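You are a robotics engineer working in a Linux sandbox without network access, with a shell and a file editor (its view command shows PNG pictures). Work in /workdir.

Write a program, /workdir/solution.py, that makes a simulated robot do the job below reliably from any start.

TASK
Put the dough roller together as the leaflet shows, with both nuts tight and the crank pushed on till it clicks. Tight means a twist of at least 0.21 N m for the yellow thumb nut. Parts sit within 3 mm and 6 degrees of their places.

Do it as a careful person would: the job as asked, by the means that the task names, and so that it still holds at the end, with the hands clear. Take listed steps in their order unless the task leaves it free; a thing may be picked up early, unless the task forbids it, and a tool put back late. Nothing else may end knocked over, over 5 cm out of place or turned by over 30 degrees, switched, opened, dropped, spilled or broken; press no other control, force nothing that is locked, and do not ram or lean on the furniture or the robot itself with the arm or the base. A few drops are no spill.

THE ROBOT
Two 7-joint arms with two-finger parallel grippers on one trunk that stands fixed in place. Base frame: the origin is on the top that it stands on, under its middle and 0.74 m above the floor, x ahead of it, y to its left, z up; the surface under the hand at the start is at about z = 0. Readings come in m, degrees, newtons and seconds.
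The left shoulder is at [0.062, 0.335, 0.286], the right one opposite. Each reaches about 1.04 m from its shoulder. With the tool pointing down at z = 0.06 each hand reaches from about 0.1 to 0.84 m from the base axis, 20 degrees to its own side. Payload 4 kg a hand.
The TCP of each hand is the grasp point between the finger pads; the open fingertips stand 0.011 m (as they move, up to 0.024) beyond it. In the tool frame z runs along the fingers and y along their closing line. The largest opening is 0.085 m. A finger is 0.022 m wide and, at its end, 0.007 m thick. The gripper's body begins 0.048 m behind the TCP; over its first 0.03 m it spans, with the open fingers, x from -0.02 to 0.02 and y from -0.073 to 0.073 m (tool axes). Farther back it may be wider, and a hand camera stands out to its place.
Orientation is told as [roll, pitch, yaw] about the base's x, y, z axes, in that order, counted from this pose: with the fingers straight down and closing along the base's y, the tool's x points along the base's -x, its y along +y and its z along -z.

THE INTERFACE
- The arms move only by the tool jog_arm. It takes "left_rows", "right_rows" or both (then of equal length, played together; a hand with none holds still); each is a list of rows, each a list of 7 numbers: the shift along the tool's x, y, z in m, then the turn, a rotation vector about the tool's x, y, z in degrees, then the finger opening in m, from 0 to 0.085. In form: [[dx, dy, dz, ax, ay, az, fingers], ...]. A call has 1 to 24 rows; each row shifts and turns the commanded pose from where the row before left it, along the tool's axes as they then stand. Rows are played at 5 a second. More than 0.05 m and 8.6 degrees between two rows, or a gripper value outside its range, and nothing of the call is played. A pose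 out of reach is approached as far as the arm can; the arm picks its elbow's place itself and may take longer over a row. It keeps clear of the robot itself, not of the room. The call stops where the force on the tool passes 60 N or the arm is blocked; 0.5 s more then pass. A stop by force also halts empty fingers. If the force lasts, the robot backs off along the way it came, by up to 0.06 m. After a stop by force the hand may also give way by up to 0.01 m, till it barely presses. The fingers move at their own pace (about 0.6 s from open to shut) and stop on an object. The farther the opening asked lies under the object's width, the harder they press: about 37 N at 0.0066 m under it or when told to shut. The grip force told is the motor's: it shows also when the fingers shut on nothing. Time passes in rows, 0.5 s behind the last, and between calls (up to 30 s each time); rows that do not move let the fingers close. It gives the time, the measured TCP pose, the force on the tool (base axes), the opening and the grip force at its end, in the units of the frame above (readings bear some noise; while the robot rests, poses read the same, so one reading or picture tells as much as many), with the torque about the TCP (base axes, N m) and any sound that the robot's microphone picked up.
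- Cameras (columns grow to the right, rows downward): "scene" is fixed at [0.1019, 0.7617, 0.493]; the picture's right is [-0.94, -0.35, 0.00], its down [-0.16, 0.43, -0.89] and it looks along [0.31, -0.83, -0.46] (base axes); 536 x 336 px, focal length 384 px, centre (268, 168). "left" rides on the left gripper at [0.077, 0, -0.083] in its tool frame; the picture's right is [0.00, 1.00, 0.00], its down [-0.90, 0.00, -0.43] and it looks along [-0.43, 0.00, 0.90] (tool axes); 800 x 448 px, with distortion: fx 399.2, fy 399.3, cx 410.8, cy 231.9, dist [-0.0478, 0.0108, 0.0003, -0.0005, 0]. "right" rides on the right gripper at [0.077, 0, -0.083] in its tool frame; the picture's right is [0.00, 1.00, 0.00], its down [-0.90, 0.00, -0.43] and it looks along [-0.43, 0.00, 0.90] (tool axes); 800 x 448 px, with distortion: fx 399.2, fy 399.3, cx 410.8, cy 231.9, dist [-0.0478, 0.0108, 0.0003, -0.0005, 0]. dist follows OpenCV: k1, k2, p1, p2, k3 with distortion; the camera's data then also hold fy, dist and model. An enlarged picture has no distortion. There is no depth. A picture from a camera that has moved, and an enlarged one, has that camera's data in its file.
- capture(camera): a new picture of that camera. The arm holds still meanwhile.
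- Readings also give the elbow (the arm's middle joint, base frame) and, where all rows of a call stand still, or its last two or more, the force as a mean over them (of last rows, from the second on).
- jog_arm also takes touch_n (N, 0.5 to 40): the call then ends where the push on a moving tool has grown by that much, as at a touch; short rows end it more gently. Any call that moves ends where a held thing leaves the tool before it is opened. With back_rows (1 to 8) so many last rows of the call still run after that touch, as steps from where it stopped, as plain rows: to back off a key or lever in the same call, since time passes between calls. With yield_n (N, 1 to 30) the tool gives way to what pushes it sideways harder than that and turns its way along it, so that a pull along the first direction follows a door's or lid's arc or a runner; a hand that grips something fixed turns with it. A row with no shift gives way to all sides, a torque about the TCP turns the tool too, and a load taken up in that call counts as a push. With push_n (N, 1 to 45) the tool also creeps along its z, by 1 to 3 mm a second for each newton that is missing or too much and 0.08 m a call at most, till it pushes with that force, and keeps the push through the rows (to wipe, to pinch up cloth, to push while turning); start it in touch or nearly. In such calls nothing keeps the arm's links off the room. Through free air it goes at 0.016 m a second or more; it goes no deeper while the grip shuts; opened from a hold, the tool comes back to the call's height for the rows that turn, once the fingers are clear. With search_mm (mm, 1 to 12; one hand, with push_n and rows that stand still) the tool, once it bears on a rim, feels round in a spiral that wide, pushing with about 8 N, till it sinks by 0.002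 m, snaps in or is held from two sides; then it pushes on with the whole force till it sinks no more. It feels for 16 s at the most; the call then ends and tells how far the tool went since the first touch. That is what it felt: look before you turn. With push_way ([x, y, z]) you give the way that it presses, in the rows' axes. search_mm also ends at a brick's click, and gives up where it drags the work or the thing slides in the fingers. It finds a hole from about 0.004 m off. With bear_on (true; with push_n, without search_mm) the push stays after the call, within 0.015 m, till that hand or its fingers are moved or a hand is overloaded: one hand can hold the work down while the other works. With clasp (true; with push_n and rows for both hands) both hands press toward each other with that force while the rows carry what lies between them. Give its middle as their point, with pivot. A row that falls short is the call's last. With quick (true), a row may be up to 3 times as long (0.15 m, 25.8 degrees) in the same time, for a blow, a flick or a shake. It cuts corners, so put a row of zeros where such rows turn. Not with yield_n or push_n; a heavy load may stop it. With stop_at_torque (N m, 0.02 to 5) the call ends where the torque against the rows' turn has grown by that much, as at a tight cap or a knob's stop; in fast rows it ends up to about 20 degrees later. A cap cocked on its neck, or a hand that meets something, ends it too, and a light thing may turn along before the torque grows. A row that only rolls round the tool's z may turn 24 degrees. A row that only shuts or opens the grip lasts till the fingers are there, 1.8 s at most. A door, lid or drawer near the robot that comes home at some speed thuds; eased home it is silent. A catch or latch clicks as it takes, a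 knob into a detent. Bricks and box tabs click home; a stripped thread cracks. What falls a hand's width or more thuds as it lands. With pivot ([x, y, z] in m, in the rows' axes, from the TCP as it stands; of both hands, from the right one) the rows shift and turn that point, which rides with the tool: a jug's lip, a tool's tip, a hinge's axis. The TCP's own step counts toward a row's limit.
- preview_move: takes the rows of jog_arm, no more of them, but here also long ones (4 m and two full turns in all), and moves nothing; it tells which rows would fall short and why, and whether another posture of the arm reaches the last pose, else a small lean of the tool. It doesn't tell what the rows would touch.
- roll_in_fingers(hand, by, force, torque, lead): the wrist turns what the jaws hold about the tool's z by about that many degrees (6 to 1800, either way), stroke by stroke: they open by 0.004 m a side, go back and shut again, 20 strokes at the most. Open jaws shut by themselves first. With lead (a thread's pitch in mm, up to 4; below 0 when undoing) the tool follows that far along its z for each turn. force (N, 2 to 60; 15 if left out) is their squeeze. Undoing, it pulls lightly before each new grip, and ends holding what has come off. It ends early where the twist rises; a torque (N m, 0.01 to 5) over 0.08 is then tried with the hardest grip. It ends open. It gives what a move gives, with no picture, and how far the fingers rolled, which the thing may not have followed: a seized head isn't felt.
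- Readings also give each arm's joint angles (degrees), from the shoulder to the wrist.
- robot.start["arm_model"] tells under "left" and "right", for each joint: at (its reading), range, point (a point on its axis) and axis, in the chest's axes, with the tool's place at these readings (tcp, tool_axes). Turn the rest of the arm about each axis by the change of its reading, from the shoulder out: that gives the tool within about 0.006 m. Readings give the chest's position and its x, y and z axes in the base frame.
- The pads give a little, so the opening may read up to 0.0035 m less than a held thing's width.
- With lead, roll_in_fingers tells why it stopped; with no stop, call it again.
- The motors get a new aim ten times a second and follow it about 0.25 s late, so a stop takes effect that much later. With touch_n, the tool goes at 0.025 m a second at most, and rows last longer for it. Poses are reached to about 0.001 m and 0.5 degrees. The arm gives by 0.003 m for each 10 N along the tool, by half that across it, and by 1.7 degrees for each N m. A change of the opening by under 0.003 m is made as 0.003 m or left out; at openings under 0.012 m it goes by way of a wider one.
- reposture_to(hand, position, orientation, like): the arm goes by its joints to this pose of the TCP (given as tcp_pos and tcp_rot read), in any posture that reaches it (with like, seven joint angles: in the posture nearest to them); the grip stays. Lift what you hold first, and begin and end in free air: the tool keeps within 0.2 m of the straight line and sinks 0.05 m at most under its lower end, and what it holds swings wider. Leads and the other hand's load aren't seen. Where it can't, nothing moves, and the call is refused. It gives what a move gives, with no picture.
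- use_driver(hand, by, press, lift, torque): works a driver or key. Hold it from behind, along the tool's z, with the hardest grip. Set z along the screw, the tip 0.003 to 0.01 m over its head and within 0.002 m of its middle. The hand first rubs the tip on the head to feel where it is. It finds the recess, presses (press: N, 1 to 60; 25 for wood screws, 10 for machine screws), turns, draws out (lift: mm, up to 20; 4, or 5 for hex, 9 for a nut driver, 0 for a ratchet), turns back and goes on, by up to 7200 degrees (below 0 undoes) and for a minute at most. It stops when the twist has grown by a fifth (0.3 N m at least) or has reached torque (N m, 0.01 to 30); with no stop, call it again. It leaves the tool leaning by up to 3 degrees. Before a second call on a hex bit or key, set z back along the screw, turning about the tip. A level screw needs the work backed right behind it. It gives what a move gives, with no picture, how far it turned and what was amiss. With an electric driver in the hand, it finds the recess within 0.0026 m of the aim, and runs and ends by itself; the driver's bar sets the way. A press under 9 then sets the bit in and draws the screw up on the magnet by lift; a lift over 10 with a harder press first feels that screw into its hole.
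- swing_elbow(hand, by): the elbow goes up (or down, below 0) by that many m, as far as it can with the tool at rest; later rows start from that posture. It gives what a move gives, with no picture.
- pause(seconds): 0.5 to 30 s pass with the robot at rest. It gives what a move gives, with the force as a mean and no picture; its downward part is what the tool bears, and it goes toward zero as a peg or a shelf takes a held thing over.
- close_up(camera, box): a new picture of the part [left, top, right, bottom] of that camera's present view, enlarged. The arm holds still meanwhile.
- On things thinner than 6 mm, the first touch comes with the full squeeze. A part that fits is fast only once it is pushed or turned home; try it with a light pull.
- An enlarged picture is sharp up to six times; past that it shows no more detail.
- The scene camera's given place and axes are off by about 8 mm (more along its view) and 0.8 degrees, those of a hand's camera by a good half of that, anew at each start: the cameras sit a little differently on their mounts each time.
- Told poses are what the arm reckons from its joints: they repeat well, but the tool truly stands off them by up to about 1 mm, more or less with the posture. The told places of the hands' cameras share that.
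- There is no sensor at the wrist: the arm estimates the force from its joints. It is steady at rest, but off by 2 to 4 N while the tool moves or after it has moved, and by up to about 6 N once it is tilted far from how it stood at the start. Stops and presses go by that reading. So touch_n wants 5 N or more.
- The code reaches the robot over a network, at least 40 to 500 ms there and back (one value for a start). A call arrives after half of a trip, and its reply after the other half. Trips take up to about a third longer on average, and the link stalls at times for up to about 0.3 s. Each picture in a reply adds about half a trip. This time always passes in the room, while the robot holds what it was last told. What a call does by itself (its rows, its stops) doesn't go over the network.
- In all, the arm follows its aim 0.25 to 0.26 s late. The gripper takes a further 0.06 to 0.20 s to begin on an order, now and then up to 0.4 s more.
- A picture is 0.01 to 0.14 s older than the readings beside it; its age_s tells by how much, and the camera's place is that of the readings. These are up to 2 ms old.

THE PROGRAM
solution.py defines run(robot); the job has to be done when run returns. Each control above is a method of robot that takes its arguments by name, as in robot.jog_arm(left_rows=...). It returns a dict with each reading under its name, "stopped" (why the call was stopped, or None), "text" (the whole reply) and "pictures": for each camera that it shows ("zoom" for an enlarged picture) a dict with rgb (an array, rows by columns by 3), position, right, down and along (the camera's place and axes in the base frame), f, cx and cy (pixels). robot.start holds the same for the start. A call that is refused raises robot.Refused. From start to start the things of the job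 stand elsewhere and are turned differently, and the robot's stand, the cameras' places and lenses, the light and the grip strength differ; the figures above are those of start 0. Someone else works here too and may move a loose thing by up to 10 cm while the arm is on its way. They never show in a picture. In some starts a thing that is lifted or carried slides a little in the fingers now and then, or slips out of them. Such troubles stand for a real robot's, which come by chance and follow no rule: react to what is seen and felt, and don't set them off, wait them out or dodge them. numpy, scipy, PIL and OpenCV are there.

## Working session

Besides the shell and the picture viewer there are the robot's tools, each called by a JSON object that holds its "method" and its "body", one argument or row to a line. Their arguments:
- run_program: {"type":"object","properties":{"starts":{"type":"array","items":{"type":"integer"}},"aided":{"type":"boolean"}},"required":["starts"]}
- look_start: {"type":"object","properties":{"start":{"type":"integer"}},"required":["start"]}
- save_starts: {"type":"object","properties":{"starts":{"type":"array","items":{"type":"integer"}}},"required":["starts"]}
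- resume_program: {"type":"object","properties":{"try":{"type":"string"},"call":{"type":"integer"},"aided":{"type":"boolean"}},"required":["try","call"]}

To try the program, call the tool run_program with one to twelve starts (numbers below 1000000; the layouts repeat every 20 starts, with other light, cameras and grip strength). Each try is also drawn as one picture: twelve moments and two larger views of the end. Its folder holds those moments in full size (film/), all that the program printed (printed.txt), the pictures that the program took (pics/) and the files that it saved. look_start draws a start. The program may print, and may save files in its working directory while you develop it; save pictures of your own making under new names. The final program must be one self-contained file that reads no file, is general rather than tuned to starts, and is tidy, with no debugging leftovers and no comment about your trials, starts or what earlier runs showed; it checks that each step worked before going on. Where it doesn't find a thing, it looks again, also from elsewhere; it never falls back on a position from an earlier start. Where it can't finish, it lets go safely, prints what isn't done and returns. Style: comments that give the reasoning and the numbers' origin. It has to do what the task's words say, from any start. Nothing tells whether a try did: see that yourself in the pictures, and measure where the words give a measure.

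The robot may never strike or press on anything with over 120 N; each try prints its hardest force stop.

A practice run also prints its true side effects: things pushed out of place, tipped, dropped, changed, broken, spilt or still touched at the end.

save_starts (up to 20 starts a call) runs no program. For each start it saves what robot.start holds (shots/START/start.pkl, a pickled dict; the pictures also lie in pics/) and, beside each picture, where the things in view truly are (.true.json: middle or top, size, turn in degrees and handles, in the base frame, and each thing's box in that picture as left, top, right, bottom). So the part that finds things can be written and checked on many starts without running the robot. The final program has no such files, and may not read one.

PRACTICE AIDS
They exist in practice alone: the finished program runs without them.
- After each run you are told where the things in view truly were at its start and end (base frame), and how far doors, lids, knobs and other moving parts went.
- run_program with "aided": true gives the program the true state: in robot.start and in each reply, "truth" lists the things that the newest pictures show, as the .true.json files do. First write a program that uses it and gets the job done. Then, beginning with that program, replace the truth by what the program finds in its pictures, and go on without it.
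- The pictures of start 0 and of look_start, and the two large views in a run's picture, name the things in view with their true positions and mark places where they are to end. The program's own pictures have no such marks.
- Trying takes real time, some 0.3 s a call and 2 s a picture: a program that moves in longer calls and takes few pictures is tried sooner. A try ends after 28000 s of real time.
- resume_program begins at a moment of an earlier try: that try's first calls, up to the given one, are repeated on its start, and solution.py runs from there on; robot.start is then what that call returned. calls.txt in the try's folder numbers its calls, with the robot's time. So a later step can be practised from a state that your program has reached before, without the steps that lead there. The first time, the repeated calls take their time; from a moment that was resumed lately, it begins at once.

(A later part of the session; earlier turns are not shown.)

```bash
cd /workdir && tmp/lg runs/017_start12 | tail -n +22
```

```text
 #552 t1262 jog r 1 [334.7 -189.5 94.8] [0.2 -16.7 90.6] F [1.5 3.2 -0.9] w 23.9 31.4 
 #553 t1263 jog r 1 [335.2 -190.6 94.4] [-0.3 -16.9 91.3] F [0.7 2.7 -0.7] w 23.9 31.4 
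 #554 t1264 jog r 4 {'touch_n': 10} [334.9 -175.5 94.7] [-0.2 -17. 90.7] F [1.1 1.4 -1. ] w 23.9 32.3 
 fit see_load crank q 0.66 moved [0.05 0.32 -0.18] [0.01 -0.05 0.02]
 fit see_frame frame q 0.63 moved [-0.02 0.42 -0.23] [0. 0.01 0.03]
 #557 t1268 jog r 6 {'touch_n': 9} [335.2 -154. 94.6] [-0.3 -16.7 90.7] F [-0.2 -0.9 -0.6] w 23.9 31.4 
OFF [0.3 1.15 0. ]
 #558 t1269 jog r 2 [335.1 -153.9 94.5] [-0.3 -16.7 90.7] F [-0.5 2. -0.7] w 31.9 0.1 
 #559 t1270 jog r 3 [335.2 -162.5 127.6] [-0.1 -15.3 90.2] F [-0.6 2.6 -1. ] w 31.9 0.0 
 #560 t1272 jog l 2 [300.1 470. 399.6] [0.2 -0.1 179.9] F [-1. 0. -2.2] w 0.0 25.8 
 #561 t1278 rep l [334.4 -29.3 242. ] [0.3 0. 0.2] F [1.3 2.3 -1.2] w 0.0 25.7 
 #562 t1281 jog l 12 {'touch_n': 7} [334.9 -28.9 203.2] [-0.3 0.2 0.3] F [-0.2 0.7 0.1] w 0.0 25.9 TOUCH12
 #563 t1282 jog l 4 {'push_n': 25, , 'bear_on': True} [334.8 -28.8 203.1] [-0.6 -0.1 0.3] F [-4.8 6.7 25.8] w 0.0 21.7 
 #564 t1283 jog r 2 [335.2 -206.6 128.1] [-0.1 -15.4 90.2] F [0.8 2.8 -1.4] w 31.9 0.0 
 #565 t1284 jog r 2 [335.2 -206.2 128. ] [0.3 -15.1 90.1] F [0.6 1.8 -0.6] w 0.0 24.6 
 #566 t1287 jog r 8 {'touch_n': 10} [334.4 -197.2 93.2] [0. -14.9 90.1] F [0.9 1.6 0. ] w 0.0 24.9 
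 #567 t1289 jog r 9 {'touch_n': 8} [336.3 -180.7 93.8] [-0.1 -14.9 90.1] F [-0.3 2.2 -0.1] w 0.0 24.8 
 #568 t1291 jog r 5 {'push_n': 14, } [336.4 -172.7 94.1] [-0.2 -14.3 89.7] F [-0.7 -14. 1.8] w 0.0 22.1 
 #569 t1292 jog r 5 {'push_n': 21, } [336.4 -172.5 94.2] [-0.2 -14. 89.5] F [-0.3 -20.8 2.8] w 0.0 21.9 
 #570 t1294 jog r 5 {'push_n': 28, } [336.5 -172.2 94.3] [-0.1 -13.6 89.3] F [-1.3 -29.1 4.1] w 0.0 21.9 
 #571 t1295 jog r 5 {'push_n': 36, } [336.6 -171.9 94.4] [-0.1 -13.3 89.1] F [-0.8 -36.1 4.9] w 0.0 22.2 
 #572 t1297 jog r 5 {'push_n': 45, } [336.6 -171.6 94.5] [0. -12.8 88.9] F [-0.3 -45.9 6.1] w 0.0 21.8 
 #573 t1298 jog r 3 [333.8 -176.6 92.9] [-0.1 -17.1 91.3] F [0.8 2.7 -0.3] w 0.0 25.2 
 #574 t1299 jog l 4 [335. -29.5 229.3] [-0.3 0. -0.1] F [0.7 1. -0.1] w 0.0 25.8 
PRINT Trouble: the left hand stopped short: None.
 #575 t1301 jog r 4 [335.5 -206.2 127.3] [-0.1 -15.2 90.3] F [-0.2 2.7 0.4] w 0.0 24.9 
 #576 t1306 rep l [300.2 469.9 399.7] [0.1 -0.1 179.9] F [0.8 1.6 -3. ] w 0.0 25.4 
 #577 t1308 jog r 6 [335.1 -206.7 260.1] [-0.1 -15.1 90.3] F [-0.1 1.9 -0.4] w 0.0 24.6 
 #578 t1311 rep r [349.7 -39.9 392.3] [0.1 15.7 179.9] F [0.4 2.1 1.7] w 0.0 25.2 
 #581 t1317 rep r [411.5 -270.7 207.4] [0.2 -24.5 119.9] F [-0.4 1.9 -0.4] w 0.0 24.7 
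 fit inspect frame q 0.62 moved [0.66 -1.39 -0.14] [0.01 -0.02 0.18]
 #584 t1322 rep r [306.7 -270.5 207.8] [-0.4 -24.6 60.1] F [0.3 2.9 -0.3] w 0.0 24.5 
 fit inspect frame q 0.66 moved [-0.77 0.54 -0.27] [0. -0.02 -0.19]
 #587 t1326 rep r [359.4 -284.5 207.5] [0.2 -24.4 89.9] F [0.4 2.7 -0.7] w 0.0 25.4 
 fit inspect frame q 0.59 moved [0.18 -0.23 -0.16] [0. 0.02 0.21]
 VIEW 583 0.07 0.13
 VIEW 586 0.05 0.17
 VIEW 589 0.03 0.16
INSPECT crank None frame [314.52 -41.12] 0.2
 TRUTH crank [0.33, -0.235, 0.012] 81.0 89
 TRUTH dough roller frame [0.315, -0.04, 0.084] -90.0 0
 #590 t1332 rep r [359. -176.4 223.6] [-0.1 10.6 -180. ] F [0.3 1.8 0.6] w 0.0 24.9 
 notice 0.1s [] new [('crank', ([329.88, -235.39, 12.07]), 0)] 
 #593 t1336 rep r [388.5 -235.7 169.6] [0.2 -6.4 179.8] F [-0.7 2.2 0.7] w 0.0 25.1 
 #596 t1342 rep r [329.8 -294. 169.5] [-0.1 -6.5 90.2] F [2.4 2.4 0.4] w 0.0 24.3 
 #599 t1351 rep r [330.2 -176.7 169.3] [-0.1 -6.6 -90.2] F [-0.4 2.7 -0.2] w 0.0 25.4 
EXAMINE crank [329.88 -235.39 12.07] -> crank [329.55 -234.71 12.07] 0 82
 TRUTH crank [0.33, -0.235, 0.012] 81.0 89
PLAN crank left 2.9 [329.55 -234.71 12.07] rank 0 tilt 15 slide 0.0 0.1s
 #602 t1357 rep r [299.4 -470.8 399.7] [0. 0.1 -179.9] F [0.6 1.3 0.8] w 0.0 25.2 
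 #603 t1359 jog l 2 [300.3 469.8 399.6] [0.1 -0.1 179.8] F [0.5 1.6 -2.6] w 43.7 0.1 
 #604 t1364 rep l [298.7 -255.5 180.2] [0. -15. 172.3] F [0.3 2.2 -1.4] w 44.1 0.1 
 #605 t1366 jog l 4 [300. -255.6 100.1] [0. -15. 172.2] F [-0.2 1.3 -0.2] w 44.1 0.1 
 notice 0.3s ['crank:0.45'] 
 #608 t1369 jog l 1 [300.1 -254.7 75.9] [0. -15. 171.2] F [1.3 1. -2.4] w 44.1 0.0 
 #609 t1372 jog l 10 {'touch_n': 10} [299.9 -254.7 29.6] [0. -15.1 171.7] F [1. 1.2 0.4] w 43.7 0.0 
 notice 0.1s ['crank:0.38'] 
 #612 t1375 jog l 2 [300.1 -254.8 30.2] [0. -15. 171.7] F [1. 1.4 0.6] w 23.9 31.7 
 #613 t1377 jog l 7 [299.8 -254.5 110.6] [0. -15. 171.7] F [0.5 0.2 -2.5] w 23.9 31.8 
 fit see_load crank q 0.64 moved [0.16 0.26 0.41] [-0.15 -1.18 -0.64]
 #616 t1383 rep l [334.5 -199.3 153.9] [0. -16.2 91. ] F [0.2 1.8 -2.1] w 23.9 32.4 
 fit see_load crank q 0.7 moved [0.27 0.72 -0.04] [-0.4 -0.06 -0.29]
 fit see_frame frame q 0.64 moved [1.09 0.01 -0.24] [0. 0.02 -0.09]
 #619 t1386 jog l 1 [335.7 -199.7 153.5] [0.3 -16.7 91. ] F [-0.6 1.9 -2.8] w 23.9 31.6 
 #620 t1389 jog l 13 {'touch_n': 10} [335.2 -190.6 93.6] [0.1 -16.4 91. ] F [0.6 1.5 -0.2] w 23.9 31.8 
 fit see_load crank q 0.66 moved [-0.2 0.02 -0.05] [-0.31 0.09 -0.14]
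 fit see_frame frame q 0.59 moved [0.08 -0.27 -0.28] [0.01 0.01 -0.07]
 #623 t1392 jog l 1 [336.3 -190.6 93.7] [-0.1 -17. 91. ] F [-0.1 1.7 -1.1] w 23.9 31.6 
 #624 t1393 jog l 1 [336.2 -190.4 93.4] [-0.1 -17. 91. ] F [-0.1 1.7 -1. ] w 23.9 31.8 
 #625 t1394 jog l 3 {'touch_n': 10} [335.3 -175.3 93. ] [-0.1 -17. 91. ] F [-1.4 0.6 -2. ] w 23.9 31.5 
 fit see_load crank q 0.67 moved [0.08 0.13 -0.15] [-0.09 -0.06 -0.01]
 fit see_frame frame q 0.59 moved [-0.06 0.12 0.13] [-0. 0.02 -0.09]
 #628 t1397 jog l 1 [335.1 -175.4 93.9] [-0.1 -17.1 91.5] F [-1.5 1.1 -2.3] w 23.9 31.9 
 #629 t1399 jog l 6 {'touch_n': 9} [335.7 -154.4 93.8] [0.4 -16.8 90.9] F [-0.7 2. -1.6] w 23.9 31.8 
OFF [0.22 1.12 0.16]
 #630 t1400 jog l 2 [335.8 -154.5 92.8] [0.4 -16.8 90.9] F [-0.3 2.4 -1.7] w 31.9 0.4 
 #631 t1401 jog l 4 [335.3 -163.1 128.7] [-0.1 -15.2 90. ] F [-1. 0. -2.8] w 31.9 0.0 
 #632 t1402 jog l 2 [335.3 -205. 127.6] [0.4 -14.9 89.9] F [0. 2.2 -2.3] w 31.9 0.1 
 #633 t1404 jog l 2 [335.6 -206.1 127.3] [0.4 -14.8 89.9] F [-0.2 2.4 -2.1] w 0.0 26.1 
 #634 t1406 jog l 7 {'touch_n': 10} [335.8 -196.7 93.8] [0. -15.1 90. ] F [-1. 1.5 -2. ] w 0.0 25.7 
 #635 t1408 jog l 8 {'touch_n': 8} [335.3 -184.8 95.9] [-0.1 -14.5 89.9] F [-0.6 -5.8 -1.7] w 0.0 26.4 
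 #636 t1410 jog l 5 {'push_n': 14, } [332.9 -180.8 98.1] [-0.3 -14. 89.6] F [-3.9 -10.3 -0.1] w 0.0 25.9 
 #637 t1411 jog l 5 {'push_n': 21, } [330.5 -177.3 101.6] [-0.3 -13.1 89.3] F [-4.6 -18.9 2.4] w 0.0 25.6 
 #638 t1413 jog l 5 {'push_n': 28, } [331.2 -158.5 105.6] [-0.4 -13.4 89.4] F [-6. -10.8 10. ] w 0.0 25.7 
 #639 t1414 jog l 4 [340.1 -185.4 82.6] [0.1 -16.8 90.3] F [-0.1 0.1 -1.5] w 0.0 25.9 
 #640 t1415 jog r 4 [299.6 -469.8 440.3] [0.1 0.1 -179.7] F [0.4 2.6 -0.9] w 0.0 24.7 
PRINT Trouble: the left hand stopped short: None.
 #641 t1417 jog l 5 [335.8 -207.2 127.7] [0.2 -14.6 90.3] F [0.7 2.3 -1.7] w 0.0 25.8 
 #642 t1420 rep l [245.3 -80.2 260.1] [-0.1 0.1 90.2] F [0.6 1.4 -1.2] w 0.0 25.5 
 #643 t1425 rep l [300. 470.6 400.1] [-0.2 0.1 -179.9] F [1.9 0.7 -1.4] w 0.0 25.4 
 #644 t1430 rep r [349.2 -40.7 391.8] [0.3 15.3 179.9] F [0.8 2.5 -0.9] w 0.0 24.5 
 #647 t1438 rep r [299.4 -470.2 399.7] [0.2 0.1 -180. ] F [0. 2.2 -0.5] w 0.0 24.5 
 #648 t1443 rep l [326.1 -238. 229.6] [0. -9.6 60. ] F [1. 0.9 -0.3] w 0.0 25.9 
 fit inspect frame q 0.66 moved [0.2 -1.2 -0.19] [0. -0. -0.26]
 #651 t1447 rep l [301.7 -213.1 230.2] [-0.1 -9.6 30.3] F [-1.4 -0.6 -0.4] w 0.0 26.3 
 fit inspect frame q 0.76 moved [0.15 2.17 0.06] [0.01 0.02 0.16]
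 #654 t1455 rep l [300.1 470.1 399.8] [-0.2 0.1 180. ] F [2.2 0.6 -1.6] w 0.0 26.0 
 #655 t1459 rep r [411.8 -270.5 207.8] [-0.2 -24.7 120.1] F [-0.5 2.4 0.8] w 0.0 24.6 
 fit inspect frame q 0.61 moved [-0.24 -2.34 -0.2 ] [0.01 -0.02 0.26]
 VIEW 650 0.01 0.22
 VIEW 653 0.01 0.2
 VIEW 657 0.01 0.18
INSPECT crank None frame [314.82 -41.32] 0.2
 TRUTH crank [0.394, -0.236, 0.012] 166.0 89
 TRUTH dough roller frame [0.315, -0.04, 0.084] -90.0 0
 #658 t1464 rep r [364.5 -184.9 222.9] [0.1 10.8 -179.9] F [1.5 2. -0.7] w 0.0 24.8 
 notice 0.1s [] new [('crank', ([394.41, -235.65, 12.07]), 1)] 
 #661 t1468 rep r [452.9 -235.6 168.6] [0. -6.5 179.9] F [0.1 3.3 0.2] w 0.0 24.9 
 #664 t1474 rep r [394.2 -294.6 169.7] [0. -6.7 89.9] F [-0.2 2.8 0.5] w 0.0 24.3 
 #667 t1484 rep r [394.9 -177.2 169.3] [0. -6.5 -90.1] F [-0.3 3.2 0.5] w 0.0 24.3 
EXAMINE crank [394.41 -235.65 12.07] -> crank [394.39 -235.71 12.07] 1 -15
 TRUTH crank [0.394, -0.236, 0.012] 166.0 89
PLAN crank left 2.9 [394.39 -235.71 12.07] rank 1 tilt 15 slide 0.0 0.1s
 #670 t1490 rep r [300. -470.1 400.5] [0. 0. 179.8] F [0.7 2.4 -0.3] w 0.0 25.3 
 #671 t1491 jog l 2 [300.3 469.9 399.9] [-0.2 0.1 179.9] F [2.2 0.4 -1.6] w 44.5 0.0 
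 #672 t1496 rep l [425.1 -215.6 100.3] [-0.1 -15.2 75.1] F [-1.4 1. -2.1] w 44.5 0.0 
 notice 0.1s ['crank:0.44'] 
 #675 t1499 jog l 2 [425.2 -217.1 75. ] [0. -15.1 75.2] F [-0.2 1.5 -0.8] w 44.5 0.0 
 #676 t1501 jog l 9 {'touch_n': 10} [425.3 -217. 30.5] [-0.1 -15.1 75.2] F [-0.7 0.7 -0.3] w 44.5 0.1 
 notice 0.1s ['crank:0.37'] 
 #679 t1505 jog l 2 [425.8 -216.9 30.7] [0.3 -14.8 75.1] F [-0.9 0.5 -0.8] w 23.9 32.0 
 #680 t1507 jog l 7 [424.9 -216.4 110.9] [-0.2 -15.2 75.2] F [-0.9 1.4 -3.3] w 23.9 31.5 
 fit see_load crank q 0.69 moved [0.27 -0.11 -0.07] [-1.4 0.37 0.19]
 #683 t1511 rep l [335. -199.2 155.4] [0. -16.4 90. ] F [-0.9 0.4 -1.3] w 23.9 32.3 
 fit see_load crank q 0.7 moved [0.04 0.36 0.09] [-0.1 -0.16 0.01]
 fit see_frame frame q 0.54 moved [0.27 0.08 -0.31] [0.01 0. 0. ]
 #686 t1513 jog l 1 [335.5 -199.9 153.2] [0. -16.5 90. ] F [-1.6 -0.2 -1.3] w 23.9 31.3 
 #687 t1517 jog l 13 {'touch_n': 10} [335. -190.3 93.9] [0. -16.5 90. ] F [-1.4 1.3 -2.4] w 23.9 31.5 
 fit see_load crank q 0.69 moved [0.15 -0.5 -0.18] [-0.44 -0.18 0.09]
 fit see_frame frame q 0.68 moved [0.44 0.01 0.05] [0. 0.02 -0.13]
 #690 t1519 jog l 1 [335.6 -190.7 94.4] [0.6 -17. 89.7] F [-1. 1.3 -1.8] w 23.9 31.9 
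 #691 t1520 jog l 1 [335.1 -189.5 94. ] [0.6 -17. 89.7] F [-1.4 1.2 -2.2] w 23.9 32.2 
 #692 t1521 jog l 3 {'touch_n': 10} [336. -173.7 93.7] [0.6 -17. 89.7] F [-0.4 -0.3 -1.7] w 23.9 31.5 
 fit see_load crank q 0.7 moved [0.05 0.71 0.23] [0.16 0.05 0.05]
 fit see_frame frame q 0.6 moved [0.2 0.56 -0.18] [0. 0.01 -0. ]
 #695 t1524 jog l 1 [335.7 -174.5 94.3] [0.3 -16.6 89.3] F [-0.5 0.3 -2.7] w 23.9 32.3 
 #696 t1525 jog l 1 [335.4 -174.6 93.8] [-0.2 -16.9 89.9] F [-0.1 0.8 -2.9] w 23.9 31.7 
 #697 t1527 jog l 6 {'touch_n': 9} [335.1 -154.7 94.1] [0.4 -17. 89.7] F [0.4 -1.2 -1.9] w 23.9 32.0 
OFF [-0.36 0.06 0.44]
 #698 t1528 jog l 2 [335.1 -153.9 93.7] [0.4 -17. 89.7] F [1.3 0.2 -1.1] w 31.9 0.0 
 #699 t1529 jog l 3 [336. -162.6 127.8] [0.4 -14.7 89.8] F [-0.8 0.3 -0.3] w 31.9 0.1 
 #700 t1530 jog l 2 [336.1 -205.8 127.3] [0.1 -15.5 89.9] F [0.8 2.4 0. ] w 31.9 0.1 
 #701 t1531 jog l 2 [335.8 -205.6 127.7] [0. -15.2 90.2] F [0.9 1.1 -0.3] w 0.0 26.4 
 #702 t1533 jog l 7 {'touch_n': 10} [336. -196.6 93.8] [0. -15.2 90.2] F [-0.3 0.8 0.2] w 0.0 25.7 
 #703 t1536 jog l 9 {'touch_n': 8} [336.4 -181.1 94.7] [0. -15.2 90.2] F [-2. 0.2 0.1] w 0.0 25.5 
 #704 t1537 jog l 5 {'push_n': 14, } [334. -172.8 94.8] [0. -13.4 89.8] F [-2.3 -13.9 0.1] w 0.0 22.4 
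 #705 t1539 jog l 5 {'push_n': 21, } [333.3 -172.1 95.6] [0. -12.7 89.6] F [-2.2 -20.7 -5.2] w 0.0 22.4 
 #706 t1540 jog l 5 {'push_n': 28, } [333.8 -170.7 96.2] [-0.3 -11.8 89.6] F [-1.7 -24.8 -5.5] w 0.0 22.0 
 #707 t1542 jog l 5 {'push_n': 36, } [334.7 -152.9 96.6] [-0.5 -11.7 89.6] F [0.7 -23.9 -6.7] w 0.0 22.0 
 #708 t1543 jog l 4 [337.7 -178.2 90. ] [0.2 -18.4 90.3] F [-1.5 2.7 -2.5] w 0.0 26.2 
 #709 t1545 jog r 4 [300.2 -469.7 439.9] [0. 0. 180.] F [-1.1 3.9 -0.8] w 0.0 24.9 
PRINT Trouble: the left hand stopped short: None.
 #710 t1546 jog l 4 [336. -206.1 127.9] [0.2 -15.4 90.4] F [-0.4 1.7 -2.7] w 0.0 25.9 
 #711 t1549 rep l [244.3 -80.4 259.9] [-0.1 -0.3 90.2] F [1.2 0.2 -2.1] w 0.0 26.0 
 #712 t1554 rep l [300.1 470. 400.3] [0.2 0.1 -179.9] F [0.4 1.3 -1.6] w 0.0 26.3 
 #713 t1559 rep r [349.6 -41.2 392.2] [0. 15.6 179.8] F [-0.2 2. -0.2] w 0.0 24.7 
 #716 t1567 rep r [299.8 -470.1 399.8] [-0.2 0. -179.9] F [0.9 3.3 0. ] w 0.0 24.4 
 #717 t1572 rep l [347.3 -219.4 230.2] [0. -9.5 121.6] F [1.3 2.5 1.6] w 0.0 25.9 
 fit inspect frame q 0.7 moved [0.22 -0.82 0.04] [0. 0.02 0.12]
 #720 t1578 rep l [281.2 -220.8 230.3] [0. -9.6 61.6] F [1.5 0.3 -2.6] w 0.0 25.8 
 fit inspect frame q 0.66 moved [0.24 0.04 -0.08] [-0. -0.02 -0.37]
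 #723 t1582 rep l [314.8 -228.7 230.1] [-0.1 -9.5 91.6] F [-1.4 0.6 -0.8] w 0.0 25.5 
 fit inspect frame q 0.74 moved [-0.08 0.41 -0.3 ] [-0. -0.04 -0.1 ]
 VIEW 719 0.14 0.18
 VIEW 722 0.09 0.16
 VIEW 725 0.1 0.22
INSPECT crank None frame [314.29 -22.38] 1.2
 TRUTH crank [0.378, -0.15, 0.012] -156.0 89
 TRUTH dough roller frame [0.314, -0.021, 0.084] -89.0 0
 #726 t1590 rep l [299.5 470.3 400.1] [0.1 0.1 -179.8] F [-0.4 0.7 -0.8] w 0.0 25.5 
 #727 t1594 rep r [362.7 -177.7 222.8] [-0.1 10.6 179.9] F [1.3 1.8 -0.7] w 0.0 24.8 
 notice 0.1s [] new [('crank', ([377.4 , -148.02, 12.07]), 0)] 
 #730 t1598 rep r [436.5 -147.8 169.1] [0.2 -6.5 179.8] F [-0.4 2.8 0.2] w 0.0 25.1 
 #733 t1604 rep r [377.2 -206.4 169.6] [-0.2 -6.5 90.2] F [2.2 2. -1.5] w 0.0 24.8 
 #736 t1609 rep r [418.8 -188.9 169.2] [0.1 -6.5 134.9] F [-0.3 3.1 0.2] w 0.0 24.5 
EXAMINE crank [377.4 -148.02 12.07] -> crank [377.56 -149.76 12.07] 0 -155
 TRUTH crank [0.378, -0.15, 0.012] -156.0 89
PLAN crank right 5.9 [377.56 -149.76 12.07] rank 0 tilt 20 slide 0.0 table 0.9s
 #739 t1614 jog r 2 [418.7 -188.9 169.2] [0.1 -6.5 134.9] F [-0.3 3.3 0.5] w 43.7 0.0 
 #740 t1616 rep r [351.4 -154.2 98. ] [0. -20. 114.6] F [-0.1 2.1 -1.1] w 43.7 0.0 
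 notice 0.1s ['crank:0.46'] 
 #743 t1618 jog r 1 [352.7 -154. 73.2] [0. -20. 114.3] F [-0.7 1.3 -0.5] w 43.7 0.1 
 #744 t1621 jog r 10 {'touch_n': 10} [352.3 -153.6 28.5] [0.1 -20. 114.8] F [0.2 3. 0.7] w 43.7 0.1 
 notice 0.1s ['crank:0.38'] 
 #747 t1624 jog r 2 [352.5 -153.6 28.6] [0. -20. 114.8] F [0.3 2.8 1.3] w 23.6 32.0 
 #748 t1626 jog r 7 [354.3 -155.7 109.3] [-0.3 -19.7 114.3] F [1.5 1.6 -0.4] w 22.8 31.8 
 fit see_load crank q 0.09 moved [0.21 -0.27 0.03] [0.16 0.05 -0.05]
 #751 t1630 rep r [394.5 -248.1 103.9] [0. -21.5 120.1] F [0.1 2.7 0. ] w 22.8 31.8 
 fit see_load crank q 0.09 moved [-0. 0.26 -1.06] [0.69 0.31 -0.15]
 #754 t1633 jog r 2 [395.1 -246.6 64.4] [0.5 -20.9 120.4] F [0. 2. -2.2] w 22.8 31.6 
 #755 t1636 jog r 11 {'touch_n': 7} [394.7 -247. 34.1] [0. -20.9 120.7] F [0.1 1.2 2.1] w 22.8 31.8 
 #756 t1637 jog r 2 [394.6 -247. 34.1] [0. -20.9 120.6] F [0.4 1.3 -1.7] w 31.9 0.1 
 #757 t1639 jog r 6 [394.3 -247.4 103.7] [-0.1 -20.3 120.6] F [-0.1 3. -1.4] w 31.9 0.1 
 notice 0.4s ['crank:0.21'] lost [('crank', ([0.42, -0.24, 0.01]))] new [('crank', ([424.94, -239.97, 12.07]), 0)] 
 #760 t1644 rep r [483.4 -240.1 169.6] [-0.1 -6.7 179.9] F [-0.2 1.7 -1.9] w 31.9 0.1 
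 #763 t1650 rep r [425. -298.7 169.5] [-0.1 -6.6 89.9] F [0.1 2.7 -0.3] w 31.9 0.0 
 #766 t1660 rep r [424.7 -181.6 169.8] [0.1 -6.4 -90.2] F [-0.1 2. -0.8] w 31.9 0.1 
EXAMINE crank [424.94 -239.97 12.07] -> crank [424.46 -239.73 12.07] 0 -134
 TRUTH crank [0.425, -0.24, 0.012] -135.0 89
PLAN crank right 2.8 [424.46 -239.73 12.07] rank 0 tilt 15 slide 0.0 0.1s
 #769 t1664 jog r 2 [424.7 -181.7 169.8] [0.1 -6.4 -90.2] F [-0.1 2.1 -1. ] w 44.1 0.1 
 #770 t1672 rep r [460.7 -241.3 100.5] [0.1 15.2 135.5] F [0. 2.3 0.4] w 44.1 0.0 
 notice 0.1s ['crank:0.29'] 
 #773 t1675 jog r 1 [459.7 -240.5 75.2] [-0.1 14.9 137.4] F [0.4 3.1 1.4] w 44.1 0.1 
 #774 t1677 jog r 9 {'touch_n': 10} [460.9 -241.1 31.2] [-0.1 14.9 137.4] F [0.6 2.2 0.3] w 44.1 0.1 
 notice 0.2s ['crank:0.20'] lost [('crank', ([0.42, -0.24, 0.01]))] 
PRINT Trouble: the crank is no longer between the fingers.
 #777 t1682 jog r 7 [460.5 -242. 109.9] [-0.2 14.9 137.4] F [0.6 2.6 -0.9] w 44.1 0.0 
 #778 t1686 rep r [485.3 -241. 223.4] [0. 10.5 179.8] F [0.8 3.4 -0.8] w 44.1 0.0 
 notice 0.2s [] new [('crank', ([424.02, -239.66, 12.07]), 0)] 
 #781 t1689 rep r [482.3 -239.5 169.4] [0.1 -6.3 179.9] F [-0.4 3.7 2.5] w 44.1 0.1 
 #784 t1696 rep r [423.8 -298.5 169.6] [-0.2 -6.3 89.9] F [0.3 4.1 -1. ] w 44.1 0.0 
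 #787 t1706 rep r [423.7 -181.2 169.4] [-0.1 -6.7 -90. ] F [-0.5 3.3 -0.5] w 44.1 0.1 
EXAMINE crank [424.02 -239.66 12.07] -> crank [424.43 -239.56 12.07] 0 -134
 TRUTH crank [0.425, -0.24, 0.012] -135.0 89
PLAN crank right 2.8 [424.43 -239.56 12.07] rank 0 tilt 15 slide 0.0 0.1s
 #790 t1709 jog r 2 [423.8 -181.3 169.4] [-0.1 -6.7 -90. ] F [-0.4 3.2 -0.7] w 44.1 0.1 
 #791 t1717 rep r [460.8 -240.4 100.7] [0.3 15.1 136.1] F [-1.1 3.3 -0.3] w 44.1 0.1 
 notice 0.1s ['crank:0.30'] 
 #794 t1720 jog r 2 [460. -241.5 74.9] [-0.3 14.8 136.8] F [1.6 2.5 -0.7] w 44.1 0.0 
 #795 t1722 jog r 9 {'touch_n': 10} [460.8 -241.5 29.8] [-0.1 15.2 137.3] F [0.7 2.1 0.6] w 44.1 0.1 
 notice 0.2s ['crank:0.21'] lost [('crank', ([0.42, -0.24, 0.01]))] 
PRINT Trouble: the crank is no longer between the fingers.
 #798 t1727 jog r 7 [460.6 -241.3 111.9] [0.1 15.2 137. ] F [0.1 2.9 -0.2] w 44.1 0.2 
 #799 t1731 rep r [485.1 -241. 223.3] [-0.1 10.5 180. ] F [0.3 2.5 -1.6] w 44.1 0.1 
 notice 0.1s [] new [('crank', ([424.36, -239.62, 12.07]), 0)] 
 #802 t1734 rep r [483.3 -239.7 169.2] [-0.1 -6.5 -179.8] F [1.2 2.7 -0.5] w 44.1 0.1 
 #805 t1741 rep r [424.3 -298.1 169.5] [0.1 -6.6 89.9] F [-1.1 2.5 -0.6] w 44.1 0.0 
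 #808 t1751 rep r [424. -181.5 169.4] [-0.1 -6.3 -89.9] F [-0.5 2.6 0.2] w 44.1 0.0 
EXAMINE crank [424.36 -239.62 12.07] -> crank [424.32 -239.64 12.07] 0 -134
 TRUTH crank [0.425, -0.24, 0.012] -135.0 89
PLAN crank right 2.8 [424.32 -239.64 12.07] rank 0 tilt 15 slide 0.0 0.1s
 #811 t1754 jog r 2 [424. -181.5 169.4] [-0.1 -6.3 -90. ] F [-0.5 2.6 -0.1] w 44.1 0.0 
 #812 t1762 rep r [461. -240.4 100.7] [0.2 15. 136.1] F [0.4 3.2 -1.5] w 44.1 0.0 
 notice 0.1s ['crank:0.29'] 
 #815 t1765 jog r 2 [460.4 -241.1 75. ] [-0.2 15.1 137. ] F [0.5 3.3 0.7] w 44.1 0.1 
 #816 t1768 jog r 9 {'touch_n': 10} [461.1 -240.2 30.1] [0.3 14.9 137.1] F [-0.1 2.8 -0.4] w 44.1 0.1 
 notice 0.2s ['crank:0.19'] lost [('crank', ([0.42, -0.24, 0.01]))] 
PRINT Trouble: the crank is no longer between the fingers.
 #819 t1772 jog r 7 [459.8 -240.3 111.1] [-0.4 15.2 136.9] F [1. 2.1 -1.4] w 44.1 0.2 
 #820 t1776 rep r [486. -239.9 222.7] [0.1 10.4 -179.9] F [0.5 3.2 -0.2] w 44.1 0.1 
 notice 0.2s [] new [('crank', ([424.15, -239.69, 12.07]), 0)] 
 #823 t1780 rep r [481.9 -240.1 169.2] [0.2 -6.4 -180. ] F [-1.7 4. -0.1] w 44.1 0.1 
 #826 t1786 rep r [424.3 -298. 169.8] [0. -6.6 90. ] F [0.4 2.5 -1.1] w 44.1 0.0 
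 #829 t1796 rep r [424.1 -181.2 169.6] [0. -6.3 -90. ] F [0.9 2.2 0.1] w 44.1 0.0 
EXAMINE crank [424.15 -239.69 12.07] -> crank [424.4 -239.52 12.07] 0 -134
 TRUTH crank [0.425, -0.24, 0.012] -135.0 89
PLAN crank right 2.8 [424.4 -239.52 12.07] rank 0 tilt 15 slide 0.0 0.1s
 #832 t1799 jog r 2 [424.2 -181.2 169.5] [0. -6.3 -90. ] F [0.9 2.2 0. ] w 44.1 0.2 
 #833 t1807 rep r [461. -240.3 100.7] [0.2 15.1 136. ] F [-0.3 3.5 -0.7] w 44.1 0.1 
 notice 0.1s ['crank:0.28'] 
 #836 t1810 jog r 2 [460.5 -240.7 75.3] [-0.2 15.2 136.4] F [-0.2 3.2 -0.1] w 44.1 0.0 
 #837 t1813 jog r 9 {'touch_n': 10} [460.8 -241. 30. ] [0. 14.7 137. ] F [1.6 2.4 0.4] w 44.1 0.0 
 notice 0.2s ['crank:0.21'] lost [('crank', ([0.42, -0.24, 0.01]))] 
PRINT Trouble: the crank is no longer between the fingers.
 #840 t1817 jog r 7 [460.5 -240.3 111. ] [-0.1 14.8 136.6] F [1.1 3. -0.2] w 44.1 0.1 
 #841 t1821 rep r [485.8 -240.7 223.2] [0. 10.5 180. ] F [-0.6 2.5 0.3] w 44.1 0.1 
 notice 0.2s [] new [('crank', ([424.18, -239.57, 12.07]), 0)] 
 #844 t1825 rep r [482.8 -239.6 169. ] [-0.1 -6.4 -179.9] F [0.3 4.6 -0.1] w 44.1 0.1 
 #847 t1831 rep r [424. -297.8 169.1] [-0.2 -6.6 90. ] F [0.9 2.4 -0.3] w 44.1 0.0 
 #850 t1841 rep r [424. -181.3 169.2] [0.1 -6.4 -89.8] F [0.8 2.3 -1.5] w 44.1 0.0 
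EXAMINE crank [424.18 -239.57 12.07] -> crank [424.5 -239.81 12.07] 0 -134
 TRUTH crank [0.425, -0.24, 0.012] -135.0 89
PLAN crank right 2.8 [424.5 -239.81 12.07] rank 0 tilt 15 slide 0.0 0.1s
 #853 t1844 jog r 2 [424. -181.2 169.3] [0.1 -6.4 -89.8] F [0.8 2.2 -1.5] w 44.1 0.1 
 #854 t1853 rep r [460.9 -241.2 100.5] [0.2 14.9 136.2] F [0.8 3.1 -2. ] w 44.1 0.2 
 notice 0.1s ['crank:0.28'] 
 #857 t1856 jog r 2 [460.7 -240.7 75.5] [-0.2 15. 137. ] F [0.5 3. 1.5] w 44.1 0.1 
 #858 t1858 jog r 10 {'touch_n': 10} [460.2 -240.1 30.6] [-0.2 15. 137.4] F [0.4 2.6 0.4] w 44.1 0.2 
 notice 0.2s ['crank:0.21'] lost [('crank', ([0.42, -0.24, 0.01]))] 
PRINT Trouble: the crank is no longer between the fingers.
 #861 t1862 jog r 7 [460.2 -240.4 111.1] [0.1 14.9 137.5] F [-1. 3.2 0.1] w 44.1 0.0 
 #862 t1867 rep r [484.7 -240.1 222.8] [-0.1 10.4 179.8] F [1.6 2.5 -0.7] w 44.1 0.0 
 notice 0.1s [] new [('crank', ([424.26, -239.47, 12.07]), 0)] 
 #865 t1870 rep r [482.8 -239. 169.4] [0. -6.6 179.9] F [0.6 2. 0.8] w 44.1 0.0 
 #868 t1877 rep r [423.9 -298.2 169.5] [0. -6.5 90.1] F [1.3 2.9 -1. ] w 44.1 0.1 
 #871 t1886 rep r [424. -181. 168.8] [-0.1 -6.6 -90.1] F [1.5 3.8 0.4] w 44.1 0.0 
EXAMINE crank [424.26 -239.47 12.07] -> crank [424.26 -239.75 12.07] 0 -134
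 TRUTH crank [0.425, -0.24, 0.012] -135.0 89
PLAN crank right 2.8 [424.26 -239.75 12.07] rank 0 tilt 15 slide 0.0 0.1s
 #874 t1890 jog r 2 [424.1 -181.2 168.9] [-0.1 -6.6 -90.1] F [1.3 3.8 0.4] w 44.1 0.0 
 #875 t1898 rep r [460.8 -241.2 100.7] [0. 15. 136.] F [1.5 2.8 -0.1] w 44.1 0.0 
 notice 0.1s ['crank:0.29'] 
 #878 t1901 jog r 2 [460.5 -240.6 74.9] [0. 15. 136.5] F [0.2 2.4 0.7] w 44.1 0.1 
 #879 t1903 jog r 9 {'touch_n': 10} [461. -241.2 30.4] [0. 15. 137.] F [0.6 2.4 -0.6] w 44.1 0.0 
 notice 0.2s ['crank:0.21'] lost [('crank', ([0.42, -0.24, 0.01]))] 
PRINT Trouble: the crank is no longer between the fingers.
 #882 t1908 jog r 7 [461. -241.1 110.4] [-0.1 14.9 137. ] F [1.4 3.2 0.6] w 44.1 0.0 
 #883 t1912 rep r [485.7 -241.4 223.4] [0.1 10.5 -179.9] F [-0.1 1.5 -1.5] w 44.1 0.2 
 notice 0.2s [] new [('crank', ([424.07, -239.91, 12.07]), 0)] 
 #886 t1915 rep r [482.1 -240.1 169.2] [0. -6.7 -179.9] F [-0.2 3.1 -0.5] w 44.1 0.1 
 #889 t1922 rep r [424.1 -298.5 169.2] [-0.1 -6.6 89.8] F [0.5 3.7 1.2] w 44.1 0.1 
 #892 t1932 rep r [424. -180.7 169.1] [0. -6.6 -89.9] F [0.3 2.8 1. ] w 44.1 0.0 
EXAMINE crank [424.07 -239.91 12.07] -> crank [424.36 -239.79 12.07] 0 -134
 TRUTH crank [0.425, -0.24, 0.012] -135.0 89
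PLAN crank right 2.8 [424.36 -239.79 12.07] rank 0 tilt 15 slide 0.0 0.1s
 #895 t1935 jog r 2 [424. -180.8 169.1] [0. -6.6 -90. ] F [0.5 2.7 1.1] w 44.1 0.0 
 #896 t1943 rep r [460.8 -240.9 100.6] [0. 15.1 135.5] F [0.4 3.4 -1.3] w 44.1 0.0 
 notice 0.1s ['crank:0.29'] 
 #899 t1946 jog r 2 [460.2 -241.3 75.3] [0. 15.1 136.8] F [0.1 2.5 0.3] w 44.1 0.0 
 #900 t1948 jog r 9 {'touch_n': 10} [461.2 -239.9 30.5] [0. 15.1 137.3] F [0.5 2.8 -0.1] w 44.1 0.0 
 notice 0.2s ['crank:0.21'] lost [('crank', ([0.42, -0.24, 0.01]))] 
PRINT Trouble: the crank is no longer between the fingers.
 #903 t1953 jog r 7 [460.4 -242. 110.6] [-0.3 14.7 137.2] F [0.3 3. 0.4] w 44.1 0.1 
 #904 t1957 rep r [486.5 -240.1 223.3] [0. 10.6 180. ] F [0.5 2.1 0.7] w 44.1 0.1 
 notice 0.2s [] new [('crank', ([424.15, -239.78, 12.07]), 0)] 
 #907 t1961 rep r [482.5 -239.8 168.8] [0.1 -6.3 -180. ] F [-0.8 1.4 -0.5] w 44.1 0.1 
 #910 t1967 rep r [424. -298.4 168.8] [-0.2 -6.5 89.9] F [0.6 3.1 -1.1] w 44.1 0.1 
 #913 t1977 rep r [424. -181.3 169. ] [-0.2 -6.7 -90. ] F [0.8 2.4 -0.5] w 44.1 0.0 
EXAMINE crank [424.15 -239.78 12.07] -> crank [424.39 -239.77 12.07] 0 -134
 TRUTH crank [0.425, -0.24, 0.012] -135.0 89
PLAN crank right 2.8 [424.39 -239.77 12.07] rank 0 tilt 15 slide 0.0 0.1s
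 #916 t1980 jog r 2 [424.1 -181.2 169.1] [-0.1 -6.7 -90. ] F [0.7 2.6 -0.7] w 44.1 0.1 
 #917 t1988 rep r [461.2 -240.7 100.7] [0.3 15.1 135.7] F [0.9 2.7 0.8] w 44.1 0.0 
 notice 0.1s ['crank:0.29'] 
 #920 t1991 jog r 2 [459.8 -241. 75.2] [-0.3 14.8 136.9] F [1.2 2.5 -0.2] w 44.1 0.1 
 #921 t1994 jog r 9 {'touch_n': 10} [461.2 -241.1 30.2] [-0.1 15.2 136.9] F [0.2 3.5 1. ] w 44.1 0.0 
 notice 0.2s ['crank:0.21'] lost [('crank', ([0.42, -0.24, 0.01]))] 
PRINT Trouble: the crank is no longer between the fingers.
 #924 t1998 jog r 7 [460.8 -240.8 111.5] [-0.1 14.7 137.1] F [-0.3 4.4 0.1] w 44.1 0.1 
PRINT Stopped the crank could not be mounted
 #925 t2004 rep r [300.2 -469.5 400.1] [0.2 -0.1 179.9] F [1. 2.9 -0.3] w 44.1 0.2 
```

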